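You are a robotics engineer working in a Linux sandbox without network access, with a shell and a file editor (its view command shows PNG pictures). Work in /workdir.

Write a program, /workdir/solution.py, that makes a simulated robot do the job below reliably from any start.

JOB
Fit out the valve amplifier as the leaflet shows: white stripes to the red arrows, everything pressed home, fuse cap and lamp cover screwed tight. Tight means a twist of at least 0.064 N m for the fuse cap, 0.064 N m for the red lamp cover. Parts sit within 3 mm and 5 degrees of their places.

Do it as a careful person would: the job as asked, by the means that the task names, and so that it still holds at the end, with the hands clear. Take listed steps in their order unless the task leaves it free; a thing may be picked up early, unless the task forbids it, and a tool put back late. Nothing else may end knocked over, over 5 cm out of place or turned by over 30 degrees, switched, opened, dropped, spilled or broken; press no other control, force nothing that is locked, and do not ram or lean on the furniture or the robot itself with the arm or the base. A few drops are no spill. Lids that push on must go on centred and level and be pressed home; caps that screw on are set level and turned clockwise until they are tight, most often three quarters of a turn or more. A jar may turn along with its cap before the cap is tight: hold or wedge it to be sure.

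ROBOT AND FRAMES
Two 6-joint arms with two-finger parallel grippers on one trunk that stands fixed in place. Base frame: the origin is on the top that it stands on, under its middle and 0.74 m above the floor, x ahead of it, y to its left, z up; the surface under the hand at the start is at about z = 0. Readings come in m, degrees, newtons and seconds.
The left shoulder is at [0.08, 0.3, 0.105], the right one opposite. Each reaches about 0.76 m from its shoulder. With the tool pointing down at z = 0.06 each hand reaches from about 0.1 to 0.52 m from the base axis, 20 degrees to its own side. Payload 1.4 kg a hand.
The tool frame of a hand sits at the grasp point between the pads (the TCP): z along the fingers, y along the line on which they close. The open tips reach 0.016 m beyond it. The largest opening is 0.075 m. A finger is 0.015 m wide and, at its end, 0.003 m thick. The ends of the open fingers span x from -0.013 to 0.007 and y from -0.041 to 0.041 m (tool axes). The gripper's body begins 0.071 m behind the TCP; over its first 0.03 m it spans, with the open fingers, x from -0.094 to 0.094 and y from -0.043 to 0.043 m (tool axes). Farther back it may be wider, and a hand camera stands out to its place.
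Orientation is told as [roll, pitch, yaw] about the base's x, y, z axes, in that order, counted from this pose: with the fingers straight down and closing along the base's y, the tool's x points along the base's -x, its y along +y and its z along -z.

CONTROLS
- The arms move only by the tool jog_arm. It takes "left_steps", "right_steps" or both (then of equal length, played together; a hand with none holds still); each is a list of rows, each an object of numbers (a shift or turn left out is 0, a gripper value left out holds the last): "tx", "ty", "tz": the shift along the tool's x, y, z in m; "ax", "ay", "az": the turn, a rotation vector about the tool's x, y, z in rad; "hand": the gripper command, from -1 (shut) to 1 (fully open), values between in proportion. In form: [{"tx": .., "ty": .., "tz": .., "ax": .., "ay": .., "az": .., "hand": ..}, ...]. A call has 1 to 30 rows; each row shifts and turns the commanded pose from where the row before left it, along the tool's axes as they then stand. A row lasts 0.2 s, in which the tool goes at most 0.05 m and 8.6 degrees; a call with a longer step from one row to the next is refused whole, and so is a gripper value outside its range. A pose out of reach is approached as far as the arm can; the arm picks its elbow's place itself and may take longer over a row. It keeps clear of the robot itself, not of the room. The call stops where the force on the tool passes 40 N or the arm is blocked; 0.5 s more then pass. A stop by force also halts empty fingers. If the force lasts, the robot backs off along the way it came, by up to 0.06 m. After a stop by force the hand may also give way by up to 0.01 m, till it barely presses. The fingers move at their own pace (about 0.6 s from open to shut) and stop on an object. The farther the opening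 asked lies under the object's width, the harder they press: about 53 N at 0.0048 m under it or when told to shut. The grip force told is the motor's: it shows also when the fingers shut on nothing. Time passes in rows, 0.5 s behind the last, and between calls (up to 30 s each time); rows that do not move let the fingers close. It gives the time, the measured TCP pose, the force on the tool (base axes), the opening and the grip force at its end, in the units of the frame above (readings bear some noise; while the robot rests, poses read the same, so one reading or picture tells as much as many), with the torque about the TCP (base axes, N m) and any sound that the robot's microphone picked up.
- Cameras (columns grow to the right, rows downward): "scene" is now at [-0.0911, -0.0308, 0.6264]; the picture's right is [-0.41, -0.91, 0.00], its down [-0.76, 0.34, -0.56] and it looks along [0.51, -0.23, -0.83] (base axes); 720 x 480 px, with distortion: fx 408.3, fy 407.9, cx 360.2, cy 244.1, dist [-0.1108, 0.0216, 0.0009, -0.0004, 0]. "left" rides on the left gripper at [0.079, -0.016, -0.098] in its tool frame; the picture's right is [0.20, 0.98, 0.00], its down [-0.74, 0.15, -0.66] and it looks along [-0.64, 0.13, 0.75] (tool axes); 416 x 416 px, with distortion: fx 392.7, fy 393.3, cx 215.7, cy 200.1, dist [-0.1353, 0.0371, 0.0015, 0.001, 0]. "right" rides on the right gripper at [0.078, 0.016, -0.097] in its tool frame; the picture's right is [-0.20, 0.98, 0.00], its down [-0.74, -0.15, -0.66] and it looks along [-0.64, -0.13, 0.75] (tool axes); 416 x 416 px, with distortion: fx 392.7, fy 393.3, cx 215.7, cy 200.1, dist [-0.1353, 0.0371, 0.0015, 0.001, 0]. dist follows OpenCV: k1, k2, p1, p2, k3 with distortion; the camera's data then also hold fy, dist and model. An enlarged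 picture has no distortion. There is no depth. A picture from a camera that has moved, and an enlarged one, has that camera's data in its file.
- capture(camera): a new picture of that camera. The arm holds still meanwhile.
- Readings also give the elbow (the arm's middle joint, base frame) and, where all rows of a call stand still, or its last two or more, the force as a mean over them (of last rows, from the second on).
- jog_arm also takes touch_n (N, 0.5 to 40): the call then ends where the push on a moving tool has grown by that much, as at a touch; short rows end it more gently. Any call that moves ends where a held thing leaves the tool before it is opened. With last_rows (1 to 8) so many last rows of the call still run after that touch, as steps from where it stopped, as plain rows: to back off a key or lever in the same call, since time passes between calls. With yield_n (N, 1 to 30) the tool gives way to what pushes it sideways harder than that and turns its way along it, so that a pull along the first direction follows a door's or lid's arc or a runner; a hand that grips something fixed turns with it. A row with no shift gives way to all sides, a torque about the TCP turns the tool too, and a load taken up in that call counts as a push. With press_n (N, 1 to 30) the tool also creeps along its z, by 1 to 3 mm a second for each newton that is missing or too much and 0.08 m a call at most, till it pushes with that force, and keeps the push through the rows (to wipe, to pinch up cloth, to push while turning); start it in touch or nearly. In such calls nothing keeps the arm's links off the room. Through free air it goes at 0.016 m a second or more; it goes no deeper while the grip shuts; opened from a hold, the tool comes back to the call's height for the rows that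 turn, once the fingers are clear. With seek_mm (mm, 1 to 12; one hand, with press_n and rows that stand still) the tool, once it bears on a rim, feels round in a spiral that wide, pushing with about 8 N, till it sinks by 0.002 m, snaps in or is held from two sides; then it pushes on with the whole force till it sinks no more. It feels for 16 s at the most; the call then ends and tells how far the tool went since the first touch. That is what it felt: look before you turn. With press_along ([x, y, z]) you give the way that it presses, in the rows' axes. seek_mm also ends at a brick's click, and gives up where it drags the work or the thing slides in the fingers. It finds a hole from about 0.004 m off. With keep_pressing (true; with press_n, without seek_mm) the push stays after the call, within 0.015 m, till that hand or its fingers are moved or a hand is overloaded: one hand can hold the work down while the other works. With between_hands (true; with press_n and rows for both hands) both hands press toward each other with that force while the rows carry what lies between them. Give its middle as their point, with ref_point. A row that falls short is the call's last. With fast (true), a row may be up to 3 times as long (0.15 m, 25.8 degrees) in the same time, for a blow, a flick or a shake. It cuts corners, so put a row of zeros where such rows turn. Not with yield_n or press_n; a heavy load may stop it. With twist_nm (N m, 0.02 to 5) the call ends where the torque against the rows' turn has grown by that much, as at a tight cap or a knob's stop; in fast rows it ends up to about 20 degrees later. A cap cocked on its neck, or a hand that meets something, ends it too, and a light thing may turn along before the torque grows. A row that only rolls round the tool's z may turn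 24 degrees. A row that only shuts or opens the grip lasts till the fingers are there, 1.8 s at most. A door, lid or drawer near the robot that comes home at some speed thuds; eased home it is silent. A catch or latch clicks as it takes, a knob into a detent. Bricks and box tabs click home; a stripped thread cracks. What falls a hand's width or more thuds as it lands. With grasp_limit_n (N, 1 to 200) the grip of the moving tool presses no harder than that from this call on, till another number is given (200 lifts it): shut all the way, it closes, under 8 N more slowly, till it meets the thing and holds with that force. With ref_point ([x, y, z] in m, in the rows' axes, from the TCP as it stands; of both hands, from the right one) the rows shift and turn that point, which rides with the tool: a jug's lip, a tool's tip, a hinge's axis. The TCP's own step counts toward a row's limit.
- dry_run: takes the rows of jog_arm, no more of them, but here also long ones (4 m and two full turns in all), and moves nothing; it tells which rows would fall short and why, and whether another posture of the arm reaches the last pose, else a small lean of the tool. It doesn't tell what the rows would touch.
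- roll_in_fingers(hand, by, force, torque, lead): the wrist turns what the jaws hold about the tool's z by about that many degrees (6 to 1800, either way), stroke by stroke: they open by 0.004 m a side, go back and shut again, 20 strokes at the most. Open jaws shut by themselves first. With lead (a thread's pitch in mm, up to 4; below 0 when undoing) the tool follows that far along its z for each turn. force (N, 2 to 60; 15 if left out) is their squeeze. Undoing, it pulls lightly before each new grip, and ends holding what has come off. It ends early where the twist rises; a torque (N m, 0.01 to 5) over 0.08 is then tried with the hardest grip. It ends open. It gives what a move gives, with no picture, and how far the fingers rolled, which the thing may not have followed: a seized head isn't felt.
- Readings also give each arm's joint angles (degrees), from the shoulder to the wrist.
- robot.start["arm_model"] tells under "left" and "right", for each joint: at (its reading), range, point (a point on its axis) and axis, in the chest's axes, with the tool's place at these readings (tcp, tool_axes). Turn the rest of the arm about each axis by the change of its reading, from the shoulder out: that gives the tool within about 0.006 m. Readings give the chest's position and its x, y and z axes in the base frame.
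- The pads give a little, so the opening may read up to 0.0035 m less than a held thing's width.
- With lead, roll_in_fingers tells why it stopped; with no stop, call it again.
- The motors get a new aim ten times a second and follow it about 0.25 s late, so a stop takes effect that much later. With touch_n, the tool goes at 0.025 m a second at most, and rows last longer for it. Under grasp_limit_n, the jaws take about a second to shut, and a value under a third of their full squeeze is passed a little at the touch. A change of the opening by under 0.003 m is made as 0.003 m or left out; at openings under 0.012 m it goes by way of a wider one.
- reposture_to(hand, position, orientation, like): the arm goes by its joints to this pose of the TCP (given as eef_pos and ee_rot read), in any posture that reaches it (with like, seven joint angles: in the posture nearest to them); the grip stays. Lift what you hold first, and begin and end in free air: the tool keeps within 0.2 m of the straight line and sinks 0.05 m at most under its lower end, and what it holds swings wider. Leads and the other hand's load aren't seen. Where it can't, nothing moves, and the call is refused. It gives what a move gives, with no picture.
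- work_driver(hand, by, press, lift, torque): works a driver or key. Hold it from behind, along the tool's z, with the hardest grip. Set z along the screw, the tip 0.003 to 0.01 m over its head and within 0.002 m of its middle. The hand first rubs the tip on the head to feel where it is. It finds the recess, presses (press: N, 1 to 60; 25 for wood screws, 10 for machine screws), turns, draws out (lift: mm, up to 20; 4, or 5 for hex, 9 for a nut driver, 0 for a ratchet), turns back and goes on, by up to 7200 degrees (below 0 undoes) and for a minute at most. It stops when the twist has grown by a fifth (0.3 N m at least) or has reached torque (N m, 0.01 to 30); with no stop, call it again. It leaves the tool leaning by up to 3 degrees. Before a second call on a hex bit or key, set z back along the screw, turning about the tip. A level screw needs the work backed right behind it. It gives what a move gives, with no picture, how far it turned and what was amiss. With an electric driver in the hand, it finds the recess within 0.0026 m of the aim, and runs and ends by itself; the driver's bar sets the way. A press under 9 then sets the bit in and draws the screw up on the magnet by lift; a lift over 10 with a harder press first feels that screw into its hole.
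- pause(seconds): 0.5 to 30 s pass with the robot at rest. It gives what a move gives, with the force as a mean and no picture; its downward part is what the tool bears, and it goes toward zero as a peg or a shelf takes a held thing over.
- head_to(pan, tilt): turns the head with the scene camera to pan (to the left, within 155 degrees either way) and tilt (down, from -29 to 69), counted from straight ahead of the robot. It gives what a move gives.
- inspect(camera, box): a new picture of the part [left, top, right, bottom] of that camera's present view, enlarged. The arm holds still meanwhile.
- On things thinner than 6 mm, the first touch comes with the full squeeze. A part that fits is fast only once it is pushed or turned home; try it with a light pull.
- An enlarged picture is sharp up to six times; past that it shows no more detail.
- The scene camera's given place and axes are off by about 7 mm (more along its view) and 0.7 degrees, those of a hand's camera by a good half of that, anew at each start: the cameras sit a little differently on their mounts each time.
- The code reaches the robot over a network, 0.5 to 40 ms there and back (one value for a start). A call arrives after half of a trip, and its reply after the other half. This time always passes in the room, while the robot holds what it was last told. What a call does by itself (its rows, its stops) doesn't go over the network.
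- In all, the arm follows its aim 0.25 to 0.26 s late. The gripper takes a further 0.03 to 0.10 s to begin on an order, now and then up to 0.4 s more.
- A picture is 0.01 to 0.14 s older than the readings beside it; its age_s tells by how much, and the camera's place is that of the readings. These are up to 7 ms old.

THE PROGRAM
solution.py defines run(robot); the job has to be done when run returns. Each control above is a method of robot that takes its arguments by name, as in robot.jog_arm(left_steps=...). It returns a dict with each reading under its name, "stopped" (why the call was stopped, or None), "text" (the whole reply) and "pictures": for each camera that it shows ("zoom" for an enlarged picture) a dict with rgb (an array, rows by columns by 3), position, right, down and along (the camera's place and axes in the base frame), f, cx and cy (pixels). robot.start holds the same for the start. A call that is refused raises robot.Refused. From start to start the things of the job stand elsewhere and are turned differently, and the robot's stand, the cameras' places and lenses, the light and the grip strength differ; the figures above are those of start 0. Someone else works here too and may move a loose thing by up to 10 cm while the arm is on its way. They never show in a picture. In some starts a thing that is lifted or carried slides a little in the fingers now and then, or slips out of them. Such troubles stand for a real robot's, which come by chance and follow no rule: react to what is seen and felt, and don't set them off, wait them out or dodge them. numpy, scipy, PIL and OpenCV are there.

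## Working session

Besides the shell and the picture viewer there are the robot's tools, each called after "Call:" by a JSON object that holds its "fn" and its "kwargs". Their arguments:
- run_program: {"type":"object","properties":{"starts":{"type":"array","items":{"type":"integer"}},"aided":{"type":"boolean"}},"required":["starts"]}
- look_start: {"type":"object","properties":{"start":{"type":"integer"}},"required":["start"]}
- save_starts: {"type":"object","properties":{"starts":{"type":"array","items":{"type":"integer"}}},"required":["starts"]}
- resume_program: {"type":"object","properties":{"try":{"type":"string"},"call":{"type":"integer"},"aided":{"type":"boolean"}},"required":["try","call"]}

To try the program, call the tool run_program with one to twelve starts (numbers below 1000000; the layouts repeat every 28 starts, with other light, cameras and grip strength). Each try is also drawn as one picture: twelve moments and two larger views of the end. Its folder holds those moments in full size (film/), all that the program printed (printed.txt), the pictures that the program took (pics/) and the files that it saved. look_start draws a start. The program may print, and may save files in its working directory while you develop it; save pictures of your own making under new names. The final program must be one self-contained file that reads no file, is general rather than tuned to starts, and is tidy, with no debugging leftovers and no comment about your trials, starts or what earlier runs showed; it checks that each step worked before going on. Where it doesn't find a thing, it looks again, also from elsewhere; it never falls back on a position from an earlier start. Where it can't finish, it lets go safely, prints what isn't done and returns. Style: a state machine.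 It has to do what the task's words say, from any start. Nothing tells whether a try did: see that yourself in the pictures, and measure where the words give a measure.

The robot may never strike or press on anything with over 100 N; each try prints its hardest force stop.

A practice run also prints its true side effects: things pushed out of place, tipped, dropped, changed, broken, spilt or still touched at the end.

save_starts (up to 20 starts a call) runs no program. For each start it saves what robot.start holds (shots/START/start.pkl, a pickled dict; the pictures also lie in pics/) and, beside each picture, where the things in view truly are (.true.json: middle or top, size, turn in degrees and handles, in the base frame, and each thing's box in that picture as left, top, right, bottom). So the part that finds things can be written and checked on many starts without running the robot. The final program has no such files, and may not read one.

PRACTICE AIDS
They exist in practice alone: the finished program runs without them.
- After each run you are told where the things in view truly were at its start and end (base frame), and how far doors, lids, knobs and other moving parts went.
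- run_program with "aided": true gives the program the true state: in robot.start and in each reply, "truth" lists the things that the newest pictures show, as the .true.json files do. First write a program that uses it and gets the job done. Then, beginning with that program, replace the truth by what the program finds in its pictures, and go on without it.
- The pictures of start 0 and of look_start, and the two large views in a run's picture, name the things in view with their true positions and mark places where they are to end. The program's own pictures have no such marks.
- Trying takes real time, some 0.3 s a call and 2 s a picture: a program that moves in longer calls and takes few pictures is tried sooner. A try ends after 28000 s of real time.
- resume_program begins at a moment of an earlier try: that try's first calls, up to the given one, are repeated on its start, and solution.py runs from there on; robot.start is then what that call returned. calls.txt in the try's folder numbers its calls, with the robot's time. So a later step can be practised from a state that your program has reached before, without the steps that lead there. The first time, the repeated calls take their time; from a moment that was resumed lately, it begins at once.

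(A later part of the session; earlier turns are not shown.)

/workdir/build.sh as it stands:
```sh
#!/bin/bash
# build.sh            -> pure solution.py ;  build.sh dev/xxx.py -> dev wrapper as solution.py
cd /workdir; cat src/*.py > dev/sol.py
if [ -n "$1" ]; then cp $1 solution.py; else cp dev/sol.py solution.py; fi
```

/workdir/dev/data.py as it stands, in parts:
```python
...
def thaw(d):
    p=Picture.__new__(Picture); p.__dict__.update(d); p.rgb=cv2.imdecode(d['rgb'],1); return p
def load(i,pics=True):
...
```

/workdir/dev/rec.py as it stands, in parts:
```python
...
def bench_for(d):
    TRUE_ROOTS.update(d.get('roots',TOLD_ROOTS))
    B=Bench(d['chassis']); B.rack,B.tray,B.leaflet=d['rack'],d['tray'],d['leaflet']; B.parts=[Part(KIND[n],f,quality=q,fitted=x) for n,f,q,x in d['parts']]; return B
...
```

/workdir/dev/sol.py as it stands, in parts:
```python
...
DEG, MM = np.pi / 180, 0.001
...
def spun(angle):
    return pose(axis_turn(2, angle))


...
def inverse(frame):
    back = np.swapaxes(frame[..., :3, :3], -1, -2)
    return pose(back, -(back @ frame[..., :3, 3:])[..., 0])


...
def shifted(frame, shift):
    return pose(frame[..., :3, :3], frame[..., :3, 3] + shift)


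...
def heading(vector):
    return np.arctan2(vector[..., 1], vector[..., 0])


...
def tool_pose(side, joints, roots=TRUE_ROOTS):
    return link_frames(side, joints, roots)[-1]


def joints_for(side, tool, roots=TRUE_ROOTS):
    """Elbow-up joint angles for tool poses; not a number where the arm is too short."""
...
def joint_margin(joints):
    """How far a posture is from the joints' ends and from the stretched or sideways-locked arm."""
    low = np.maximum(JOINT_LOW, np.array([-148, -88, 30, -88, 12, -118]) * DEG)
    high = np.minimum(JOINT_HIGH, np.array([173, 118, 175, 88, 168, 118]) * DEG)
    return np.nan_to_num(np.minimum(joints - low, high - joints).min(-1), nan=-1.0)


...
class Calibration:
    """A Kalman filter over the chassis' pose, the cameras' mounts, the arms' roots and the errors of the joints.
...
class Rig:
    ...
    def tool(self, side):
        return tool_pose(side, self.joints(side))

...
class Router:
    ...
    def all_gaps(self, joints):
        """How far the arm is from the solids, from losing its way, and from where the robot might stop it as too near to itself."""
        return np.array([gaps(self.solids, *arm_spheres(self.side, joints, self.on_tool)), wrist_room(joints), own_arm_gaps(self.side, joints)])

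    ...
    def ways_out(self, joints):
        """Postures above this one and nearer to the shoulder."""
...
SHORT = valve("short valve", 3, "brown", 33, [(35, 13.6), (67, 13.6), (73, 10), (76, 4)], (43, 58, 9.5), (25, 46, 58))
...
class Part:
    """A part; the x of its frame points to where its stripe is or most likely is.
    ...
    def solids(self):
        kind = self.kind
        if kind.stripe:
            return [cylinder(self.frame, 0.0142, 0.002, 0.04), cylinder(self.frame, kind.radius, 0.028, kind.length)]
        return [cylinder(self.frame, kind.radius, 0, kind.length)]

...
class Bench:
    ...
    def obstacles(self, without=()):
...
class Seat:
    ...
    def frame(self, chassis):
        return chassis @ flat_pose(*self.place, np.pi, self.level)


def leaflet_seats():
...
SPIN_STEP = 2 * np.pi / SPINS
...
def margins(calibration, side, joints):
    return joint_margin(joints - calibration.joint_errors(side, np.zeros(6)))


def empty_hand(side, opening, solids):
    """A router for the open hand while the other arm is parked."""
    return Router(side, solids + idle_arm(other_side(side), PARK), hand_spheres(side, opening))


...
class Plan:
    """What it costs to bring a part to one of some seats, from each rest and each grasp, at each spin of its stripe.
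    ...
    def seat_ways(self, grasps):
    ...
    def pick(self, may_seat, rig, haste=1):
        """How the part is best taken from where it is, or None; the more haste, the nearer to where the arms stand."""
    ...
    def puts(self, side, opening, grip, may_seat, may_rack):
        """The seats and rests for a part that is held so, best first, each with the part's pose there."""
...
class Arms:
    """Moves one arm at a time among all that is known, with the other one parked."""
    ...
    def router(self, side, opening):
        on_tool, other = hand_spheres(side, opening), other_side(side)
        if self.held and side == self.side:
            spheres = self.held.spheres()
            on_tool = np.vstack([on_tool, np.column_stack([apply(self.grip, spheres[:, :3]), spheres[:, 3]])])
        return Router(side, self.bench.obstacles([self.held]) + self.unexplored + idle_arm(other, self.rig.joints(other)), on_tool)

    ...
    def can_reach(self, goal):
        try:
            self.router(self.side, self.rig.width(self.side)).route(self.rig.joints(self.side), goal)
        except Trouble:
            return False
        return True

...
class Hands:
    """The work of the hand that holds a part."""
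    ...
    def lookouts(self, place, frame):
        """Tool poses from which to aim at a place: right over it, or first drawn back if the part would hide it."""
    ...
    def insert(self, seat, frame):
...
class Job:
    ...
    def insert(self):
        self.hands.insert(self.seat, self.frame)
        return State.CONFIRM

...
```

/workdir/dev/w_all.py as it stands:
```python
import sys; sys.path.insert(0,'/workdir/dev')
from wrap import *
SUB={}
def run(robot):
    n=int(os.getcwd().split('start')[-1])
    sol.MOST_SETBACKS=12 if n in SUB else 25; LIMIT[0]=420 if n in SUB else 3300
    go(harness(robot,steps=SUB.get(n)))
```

```bash
cd /workdir; cat src/40_space.py; cat dev/symb.py
```

```text
# ----------------------------------------------------------------------------
# Obstacles, the arm's own shape, and routes between postures
# ----------------------------------------------------------------------------

FAR, FLOOR_GIVE = 0.06, 0.002
TIP_Z, FINGER_EDGE_X = 0.016, 0.007


@dataclass
class Solid:
    """A box, or a cylinder round its z, given by the pose of its middle and its half sizes."""

    frame: np.ndarray
    half: np.ndarray
    is_round: bool = False

    def distance(self, points):
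        local = abs((points - self.frame[:3, 3]) @ self.frame[:3, :3])
        if self.is_round:
            beyond = np.stack([np.hypot(local[..., 0], local[..., 1]), local[..., 2]], -1) - self.half[1:]
        else:
            beyond = local - self.half
        return np.linalg.norm(np.maximum(beyond, 0), axis=-1) + np.minimum(beyond.max(-1), 0)

    def corners(self):
        if self.is_round:
            outline = [(np.cos(a), np.sin(a), z) for a in np.arange(16) * np.pi / 8 for z in (-1, 1)]
        else:
            outline = list(itertools.product((-1, 1), repeat=3))
        return apply(self.frame, outline * self.half)


def box(frame, low, high):
    return Solid(frame @ pose(place=np.add(low, high) / 2), np.subtract(high, low) / 2)


def cylinder(frame, radius, bottom, top, centre=(0.0, 0.0)):
    return Solid(frame @ pose(place=(*centre, (bottom + top) / 2)), np.array([radius, radius, (top - bottom) / 2]), True)


def rod(start, end, radius):
    return cylinder(along_axis(np.subtract(end, start), start), radius, 0, np.linalg.norm(np.subtract(end, start)))


def gaps(solids, centres, radii, floor=True):
    """The least distance, up to FAR, between the solids and each set of spheres."""
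    flat, radii = centres.reshape(-1, 3), np.broadcast_to(radii, centres.shape[:-1]).ravel()
    least = np.minimum(flat[:, 2] - radii + FLOOR_GIVE, FAR) if floor else np.full(len(flat), FAR)
    x, y, z = np.ascontiguousarray(flat.T)
    low, high, reach = flat.min(0, initial=np.inf), flat.max(0, initial=-np.inf), radii + FAR
    for solid in solids:
        middle, extent = solid.frame[:3, 3], abs(solid.frame[:3, :3]) @ solid.half
        if np.all((middle + extent + 2 * FAR > low) & (middle - extent - 2 * FAR < high)):
            near = np.flatnonzero((abs(x - middle[0]) < extent[0] + reach) & (abs(y - middle[1]) < extent[1] + reach)
                                  & (abs(z - middle[2]) < extent[2] + reach))
            least[near] = np.minimum(least[near], solid.distance(flat[near]) - radii[near])
    return least.reshape(centres.shape[:-1]).min(-1)


def finger_back(z):
    """How far the finger's slanted edge reaches along the tool's x."""
    return np.interp(z, (-0.058, -0.04, TIP_Z), (-0.095, -0.058, -0.007))


def finger_thickness(z):
    return np.interp(z, (-0.058, -0.02, TIP_Z), (0.028, 0.012, 0.003))


def hand_spheres(side, opening):
    """Spheres (x, y, z, radius) that fill the hand, in the tool's frame."""
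    spheres = []
    for z in (0.0145, 0.008, 0.0, -0.01, -0.022, -0.036, -0.052):
        thickness = finger_thickness(z)
        radius = min(thickness / 2, 0.006)
        for x in np.linspace(FINGER_EDGE_X - radius, finger_back(z) + radius, 2 if z > 0 else 3 if z > -0.03 else 4):
            for out in {radius, thickness - radius}:
                spheres += [(x, sign * (opening / 2 + out), z, radius) for sign in (-1, 1)]
    spheres += [(x, y, -0.076, 0.016) for x in (-0.084, -0.059, -0.034, -0.009) for y in (-0.031, 0, 0.031)]
    spheres += [(-0.044, 0, z, 0.032) for z in (-0.11, -0.145)] + [(-0.085, 0, -0.102, 0.018)]
    spheres += [(x, -0.016 * SIDES[side] * (x + 0.02) / 0.1, -0.122, 0.01) for x in (0.0, 0.025, 0.05)]
    return np.array(spheres + [(0.085, -0.016 * SIDES[side], -0.109, 0.022)])


LINK_SPHERES = [np.array(spheres) for spheres in (
    [(0, 0, 0.18, 0.048), (0, 0, UPPER_ARM, 0.06)],
    [(0.03, 0, 0.05, 0.058)] + [(x, 0, 0.06, 0.042) for x in (0.09, 0.15, 0.2)],
    [(0, 0, 0, 0.045), (0.05, 0, -0.02, 0.04), (0.06, 0, -0.065, 0.045), (0, 0, -WRIST_DROP, 0.036)])]
KEEP_OFF = [(rod(start, end, 0), distances) for start, end, distances in (
    ((0.06, 0.3, 0), (0.06, 0.3, 0.105), (0.139, 0, 0.082)), ((0.06, 0.22, -0.02), (0.06, 0.38, -0.02), (0.142, 0, 0.087)),
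    ((0.06, -0.3, 0), (0.06, -0.3, 0.105), (0.139, 0, 0.082)), ((0.06, -0.22, -0.02), (0.06, -0.38, -0.02), (0.142, 0.163, 0.087)),
    ((0, 0, -0.1), (0, 0, 0), (0.147, 0, 0)), ((0, 0, 0.15), (-0.1, 0, 0.57), (0, 0.095, 0)))]


def arm_spheres(side, joints, on_tool):
    """Centres and radii of the spheres of the arm's links and of those that ride on the tool."""
    frames = link_frames(side, np.reshape(joints, (-1, 6)))
    sets = LINK_SPHERES + [on_tool]
    centres = [apply(frame, spheres[..., :3]) for frame, spheres in zip(frames[:3] + frames[-1:], sets)]
    return np.concatenate(centres, -2), np.concatenate([spheres[..., 3].ravel()[:spheres.shape[-2]] for spheres in sets])


def own_arm_gaps(side, joints):
    """How far palm, knuckles and camera are from where the robot would stop them: near the upper arm, an arm's foot or the mast."""
    upper, *_, tool = link_frames(side, np.reshape(joints, (-1, 6)), TOLD_ROOTS)
    points = [(-0.035, 0, -0.055), (-0.01, 0, -0.08), (0.085, -0.016 * SIDES[side], -0.109)]
    least = rod((0, 0, 0), (0, 0, UPPER_ARM), 0).distance(apply(inverse(upper) @ tool, points)) - (0.11, 0, 0.062)
    points = apply(tool, points) * (1, SIDES[side], 1)
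    for bar, keep_off in KEEP_OFF:
        least = np.minimum(least, bar.distance(points) - keep_off)
    return least.min(-1)


def arm_solids(side, joints):
    """The arm and its hand, without the fingers."""
    upper, fore, wrist, _, tool = link_frames(side, joints)
    lens = (0.085, -0.016 * SIDES[side], -0.109)
    return [rod(upper[:3, 3], fore[:3, 3], 0.045), rod(apply(fore, (-0.06, 0, 0.03)), apply(fore, (0.07, 0, 0.03)), 0.065),
            rod(apply(fore, (0, 0, 0.06)), wrist[:3, 3], 0.045), box(wrist, (-0.045, -0.045, -0.11), (0.105, 0.045, 0.045)),
            box(tool, (-0.1, -0.047, -0.095), (0.008, 0.047, -0.058)), cylinder(tool, 0.033, -0.17, -0.09, (-0.044, 0)),
            rod(apply(tool, (-0.02, 0, -0.122)), apply(tool, lens), 0.009), box(tool @ pose(place=lens), [-0.02] * 3, [0.02] * 3)]


def idle_arm(side, joints):
    """The space that the other arm has to keep out of."""
    return [Solid(solid.frame, solid.half + 0.025, solid.is_round) for solid in arm_solids(side, joints)]


def finger_corners(tool, opening):
    """The corner points of each of the two fingers."""
    corners = np.array([(x, opening / 2 + out, z) for z in (TIP_Z, -0.04, -0.058)
                        for x, out in ((FINGER_EDGE_X, 0), (FINGER_EDGE_X, finger_thickness(z)), (finger_back(z), 0))])
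    return [apply(tool, corners * (1, sign, 1)) for sign in (-1, 1)]


class Screens:
    """Convex bodies, given by their corners, that hide what is behind them."""

    def __init__(self, bodies):
        self.planes = [np.unique(ConvexHull(corners).equations.round(7), axis=0) for corners in bodies]
        self.middles = np.reshape([corners.mean(0) for corners in bodies], (-1, 3))
        self.radii = np.array([np.linalg.norm(corners - corners.mean(0), axis=1).max() for corners in bodies])

    def hide(self, eye, points):
        rays = np.reshape(points, (-1, 3)) - eye
        hidden = np.zeros(len(rays), bool)
        if len(rays):
            way, distances = unit(rays.mean(0)), np.linalg.norm(self.middles - eye, axis=1)
            apart = np.arccos(np.clip(unit(self.middles - eye) @ way, -1, 1)) - np.arcsin(np.minimum(self.radii / distances, 1))
            for index in np.flatnonzero((apart < np.arccos(min((unit(rays) @ way).min(), 1))) | (distances < self.radii)):
                planes = self.planes[index]
                start, slope = planes[:, :3] @ eye + planes[:, 3], rays @ planes[:, :3].T
                if start.max() > 0 and not np.any((start > 0) & (start + slope.min(0) > 0)):
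                    reach = -start / np.where(abs(slope) < 1e-12, 1e-12, slope)
                    hidden |= np.where(slope < 0, reach, 0).max(1) < np.where(slope >= 0, reach, 1).min(1).clip(max=0.995)
        return hidden.reshape(np.shape(points)[:-1])


def trunk_solids():
    solids = [cylinder(pose(), 0.056, -0.1, 0.03), rod((0, 0, 0), (-0.01, 0, 0.2), 0.035), rod((0, 0, 0.15), (-0.1, 0, 0.57), 0.035)]
    for root in (pose(place=arm_root(side) * (1, 1, 0)) for side in SIDES):
        solids += [cylinder(root, 0.047, 0, 0.14), box(root, (-0.039, -0.104, -0.1), (0.039, 0.104, 0.002))]
    return solids


def sweep(start, end):
    """The size of a joint move, roughly in rows at the plain pace."""
    return np.max(abs(end - start) / (np.array([6, 6, 6.5, 8, 8, 8]) * DEG), axis=-1)


class Router:
    """Finds routes for one arm, with what rides on its tool, among solids."""

    ROOM, RANGE = 0.022, (JOINT_LOW + 7 * DEG, JOINT_HIGH - 7 * DEG)

    def __init__(self, side, solids, on_tool):
        self.side, self.solids, self.on_tool = side, solids, on_tool

    def all_gaps(self, joints):
        """How far the arm is from the solids, from losing its way, and from where the robot might stop it as too near to itself."""
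        return np.array([gaps(self.solids, *arm_spheres(self.side, joints, self.on_tool)), wrist_room(joints), own_arm_gaps(self.side, joints)])

    def gaps(self, joints):
        """The least gap; nearness to the robot itself is no danger, and is made to count for little."""
        solid, wrist, own = self.all_gaps(joints)
        return np.min([solid, wrist, np.maximum(own, 0.0025 + 0.1 * own)], 0)

    def ways_out(self, joints):
        """Postures above this one and nearer to the shoulder."""
        tool = tool_pose(self.side, joints)
        inward = unit((arm_root(self.side) - tool[:3, 3]) * (1, 1, 0))
        shifts = [UP * up + inward * back for up, back in ((0.03, 0), (0.07, 0), (0.12, 0), (0.07, 0.04), (0.13, 0.06), (0.19, 0.1))]
        found = joints_for(self.side, np.array([shifted(tool, shift) for shift in shifts + [-0.06 * tool[:3, 2]]]))
        raised = [joints - np.array([0, bend, 0, 0, 0, 0]) * DEG for bend in (8, 18, 32)]
        folded = [np.r_[joints[0], np.array([-20, 100, 60, 90]) * DEG, joints[5]]]
        return np.clip(np.concatenate([found[~np.isnan(found).any(1)], raised, folded]), *self.RANGE)

    def route(self, start, goal):
        """Postures from the start to the goal, joined by free straight joint moves."""
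        ends = np.array([start, goal])
        end_gaps, end_places = self.all_gaps(ends)[:, None] - 0.0015, tool_pose(self.side, ends)[:, :3, 3]

        def is_free(first, second):
            joints = np.linspace(first, second, 2 + int(4 * sweep(first, second)))
            away = np.linalg.norm(tool_pose(self.side, joints)[:, None, :3, 3] - end_places, axis=-1)
            return np.all(self.all_gaps(joints) >= np.minimum(self.ROOM, (end_gaps + 0.2 * np.maximum(away - 0.02, 0)).min(-1)))

        if is_free(start, goal):
            return ends
        nodes = np.concatenate([ends, self.ways_out(start), self.ways_out(goal)])
        chance = np.random.default_rng(0)
        blocked = np.zeros((2, 2), bool)
        for _ in range(4):
            blocked = np.pad(blocked, (0, len(nodes) - len(blocked)))
            lengths, checked = sweep(nodes[:, None], nodes) + 1, set()
            for _ in range(120):
                length, before = dijkstra(np.where(blocked, 0, lengths), indices=0, return_predecessors=True)
                if np.isinf(length[1]):
                    break
                chain = [1]
                while chain[-1]:
                    chain.append(before[chain[-1]])
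                for edge in zip(chain, chain[1:]):
                    if edge not in checked and not is_free(*nodes[list(edge)]):
                        blocked[edge] = blocked[edge[::-1]] = True
                        break
                    checked.add(edge)
                else:
                    return nodes[chain[::-1]]
            more = np.clip(nodes[chance.integers(len(nodes), size=60)] + chance.normal(0, 14 * DEG, (60, 6)), *self.RANGE)
            nodes = np.concatenate([nodes, more[np.argsort(-self.gaps(more), kind="stable")[:12]]])
        raise Trouble("no free route")

    def rows(self, route):
        """A posture for each row: quick in open space, slow near things, near the joints' ends, round corners and at both ends."""
        rows = []
        for first, second in zip(route, route[1:]):
            joints = np.linspace(first, second, 3 + int(4 * sweep(first, second)))
            tools = tool_pose(self.side, joints)
            steps = step_between(tools[:-1], tools[1:])
            pace = np.interp(minimum_filter1d(self.gaps(joints), 5)[1:], (0.005, 0.025, FAR), (0.45, 1.0, 2.0))
            pace = np.minimum(pace, np.interp(joint_margin(joints[1:]), (3 * DEG, 9 * DEG), (0.8, 2.0)))
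            times = np.maximum(np.linalg.norm(steps[:, :3], axis=1) / 0.047, np.linalg.norm(steps[:, 3:], axis=1) / (9 * DEG))
            done = np.cumsum(times) - times / 2
            pace = np.minimum(pace, np.sqrt(0.25 + 1.2 * np.minimum(done, times.sum() - done)))
            clock = np.r_[0, np.cumsum(np.maximum(times / pace, 1e-6))]
            ticks = np.linspace(0, clock[-1], 1 + int(np.ceil(clock[-1])))[1:]
            rows += list(first + np.interp(ticks, clock, np.linspace(0, 1, len(clock)))[:, None] * (second - first))
        return np.array(rows)
from data import *
KIND={k.name:k for k in KINDS}; LAY=pickle.load(open('/workdir/dev/layouts.pkl','rb'))
def bench_of(i):
    d=LAY[i]; B=Bench(d['chassis']); B.rack,B.tray,B.leaflet=d['rack'],d['tray'],d['leaflet']; B.parts=[Part(KIND[n],resting_frame(f[:3,3],f[:3,2]),stripe_seen=True) for n,f in d['parts']]
    return B,Calibration(pickle.load(open(f'/workdir/shots/{i}/start.pkl','rb')))
def future(B,seats): return [s for seat in seats if not seat.done for s in Part(seat.kind,seat.frame(B.chassis)).solids()]
class PO:
    joints=lambda s:PARK
    would_reach=lambda s,t:own_arm_gaps(s,joints_for(s,t))[0]>-.012
def leg(B,C,p,seat,seats,may):
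    pl=Plan(C,B,p,[seat],future(B,seats)); pk=pl.pick(may,PO)
    if not pk or pk.cost>HOPELESS: return ('NOPICK' if not pk else 'NOPLAN(seat %.1f)'%pl.to_seat.min())+str(apply(inverse(B.chassis),p.middle)[:2]*100),None
    grip=inverse(pk.tool)@p.frame; ch=next(pl.puts(pk.side,pk.opening,grip,may,True),None)
    if not ch: return 'NOPUT',None
    where,p.frame=ch; T=inverse(grip); lean=np.arctan2(-(spun(-heading(T[:3,1])-np.pi/2)@T)[0,2],-T[2,2])/DEG
    return '%s%s%.0f%s '%('!'*int(pk.cost>7),pk.side[0],lean,'S' if isinstance(where,Seat) else 'h' if isinstance(where,Hole) else 's' if p.stands else 'l'),where
def exposed(B,C,p,seats):
    step=min(s.step for s in seats if s.kind is p.kind)
    before=[x for s in seats if not s.done and s.step<=step and not(s.kind is p.kind and sum(q.kind is p.kind and not q.done for q in seats)==1) for x in Part(s.kind,s.frame(B.chassis)).solids()]
    if gaps(before,p.middle+[[0,0,.05]],.09,floor=False)>.05: return False
    return Reaches(C,B.obstacles([p])+before,p,[rest_of(p)[0]],grasps_of(p.kind),.3).cost.min(initial=9)>1.1
if __name__=='__main__':
  for i in map(int,sys.argv[1:]):
    B,C=bench_of(i); seats=leaflet_seats(); t0=time.time(); o=[]; legs=0
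    for p in B.parts:
        if exposed(B,C,p,seats):
            t,w=leg(B,C,p,[s for s in seats if s.kind is p.kind][0],seats,False); legs+=1; o.append('*'+p.kind.name[:4]+':'+t.strip())
    for seat in seats:
        parts=[p for p in B.parts if p.kind is seat.kind and not p.fitted]
        if not parts: o.append('-'); continue
        picks=[Plan(C,B,p,[seat],future(B,seats)).pick(True,PO) for p in parts]
        k=min(range(len(parts)),key=lambda k:picks[k].cost if picks[k] else 99); p=parts[k]; txt=seat.kind.name.split()[0][:4]+seat.kind.name.split()[1][:2]+':'
        for n in range(6):
            t,where=leg(B,C,p,seat,seats,True); txt+=t; legs+=1
            if not isinstance(where,Rest): break
        else: txt+='LOOP'
        p.frame=seat.frame(B.chassis); p.fitted=seat.done=True; o.append(txt.strip())
    print(i,'legs',legs,'%.0fs'%(time.time()-t0),'|'.join(o),flush=True)
```

```bash
cd /workdir; cat > /tmp/w/lp.py <<'E'
import sys; sys.path.insert(0,'/workdir/dev')
from rec import *
import sol
np.set_printoptions(precision=2,suppress=True,linewidth=200)
C=Calibration(pickle.load(open('/workdir/shots/23/start.pkl','rb')))
def ld(n):
    d=pickle.load(open(f'/workdir/runs/044_start107/m/{n}.pkl','rb')); d['p']=thaw(d['pic']); d['name']='x'; return d
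d=ld(154); B=bench_for(d); K=SHORT
class R:
    def joints(s,side): return d['joints'][side]
    def would_reach(s,*a): return True
p=Part(K,d['frame'],quality=1,stripe_seen=True); B.parts.append(p)
seats=leaflet_seats()
for s in seats[:7]: s.done=True
seat=seats[7]; later=[x for s in seats if not s.done for x in Part(s.kind,s.frame(B.chassis)).solids()]
pl=Plan(C,B,p,[seat],later); pk=pl.pick(True,R()); print(pk.cost,pk.side,pk.tool[:3,2])
def show(grip):
    spin=heading(inverse(grip)[:3,1])+np.pi/2; whole=round(spin/SPIN_STEP); turn=whole*SPIN_STEP
    w=pl.seat_ways([(pk.side,pk.opening,spun(-turn)@inverse(grip))])
    print('spin',spin/DEG,whole,'ways',w.spin,w.cost)
    T=seat.frame(B.chassis)@inverse(grip); q=joints_for(pk.side,T); print(q/DEG,margins(C,pk.side,q)/DEG,empty_hand(pk.side,pk.opening,B.obstacles([p])).all_gaps(q[None]).ravel()*1000)
    print([type(a).__name__ for a,b in itertools.islice(pl.puts(pk.side,pk.opening,grip,True,True),3)])
show(inverse(pk.tool)@p.frame)
e=ld(155); show(inverse(tool_pose('left',e['joints']['left']))@e['frame'])
print(np.round(pl.to_seat[np.isfinite(pl.to_seat).any(1)].min(0),2))
E
./build.sh dev/w_all.py; cd dev; python3 /tmp/w/lp.py
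```

```text
0.6244166923964828 left [ 0.14  0.24 -0.96]
spin 0.0 0 ways [ 0 17 18 19 20 21] [0.53  inf  inf  inf  inf 0.63]
[ 52.24  41.68  53.6   75.51 101.87  51.56] 12.48533117255201 [  7.52 416.86 198.39]
['Seat', 'Hole', 'Hole']
spin -0.42040018676279767 0 ways [ 0 18 19 20 21] [0.85  inf  inf  inf 0.78]
[ 51.63  42.94  51.65  76.69 100.66  50.69] 11.306446865330537 [  4.77 420.08 193.03]
['Seat', 'Hole', 'Hole']
[0.39 0.69 0.43 0.6   inf  inf  inf  inf  inf  inf  inf  inf  inf  inf  inf  inf  inf  inf  inf  inf  inf 0.6  0.7  0.49]
```

```bash
cd /workdir; cat >> /tmp/w/lp.py <<'E'
grip=inverse(tool_pose('left',e['joints']['left']))@e['frame']; p.frame=e['frame']
class Rg:
    calibration=C
    def joints(s,side): return e['joints'][side]
    def width(s,side): return e['width'][side]
A=Arms(Rg(),B); A.unexplored=[]; A.side='left'; A.held=p; A.grip=grip
H=Hands(Rg(),B,A,None); H.width=e['width']['left']
place,frame=next(pl.puts(pk.side,pk.opening,grip,True,True))
for t in H.lookouts(place,frame):
    q=joints_for('left',t); print(q/DEG,A.router('left',H.width).all_gaps(q[None]).ravel()*1000,A.can_reach(q))
    r=A.router('left',H.width)
    for up in (0.005,.01,.02,.03,.05,.07): print(up,r.all_gaps(joints_for('left',shifted(t,up*UP))[None]).ravel()*1000, joint_margin(joints_for('left',shifted(t,up*UP)))/DEG)
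    for w in r.ways_out(q): print(w/DEG, r.all_gaps(np.linspace(q,w,8))[0]*1000)
E
cd dev; python3 /tmp/w/lp.py | tail -22
```

```text
0.6244166923964828 left [ 0.14  0.24 -0.96]
spin 0.0 0 ways [ 0 17 18 19 20 21] [0.53  inf  inf  inf  inf 0.63]
[ 52.24  41.68  53.6   75.51 101.87  51.56] 12.48533117255201 [  7.52 416.86 198.39]
['Seat', 'Hole', 'Hole']
spin -0.42040018676279767 0 ways [ 0 18 19 20 21] [0.85  inf  inf  inf 0.78]
[ 51.63  42.94  51.65  76.69 100.66  50.69] 11.306446865330537 [  4.77 420.08 193.03]
['Seat', 'Hole', 'Hole']
[0.39 0.69 0.43 0.6   inf  inf  inf  inf  inf  inf  inf  inf  inf  inf  inf  inf  inf  inf  inf  inf  inf 0.6  0.7  0.49]
[ 51.58  45.43  41.22  84.62 100.65  50.65] [ 14.83 420.39 172.3 ] True
0.005 [ 18.41 420.45 167.55] 1.566006155426214
0.01 [ 19.71 420.5  162.37] -0.4178220984141737
0.02 [ 24.69 420.62 149.62] -5.32955243674257
0.03 [nan nan nan] -57.29577951308232
0.05 [nan nan nan] -57.29577951308232
0.07 [nan nan nan] -57.29577951308232
[ 51.38  41.61  30.47  81.   100.62  50.44] [14.83 16.7  18.28 19.63 18.48 12.85  8.09  7.35]
[ 51.58  37.43  41.22  81.   100.65  50.65] [14.83 18.96 23.55 26.47 29.82 32.96 33.57 32.27]
[ 51.58  27.43  41.22  81.   100.65  50.65] [14.83 26.37 35.31 38.5  41.65 47.18 60.   60.  ]
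[ 51.58  13.43  41.22  81.   100.65  50.65] [14.83 34.57 41.8  54.7  60.   60.   60.   60.  ]
[ 51.58 -20.   100.    60.    90.    50.65] [14.83 29.5  35.54 52.86 60.   60.   60.   60.  ]
```

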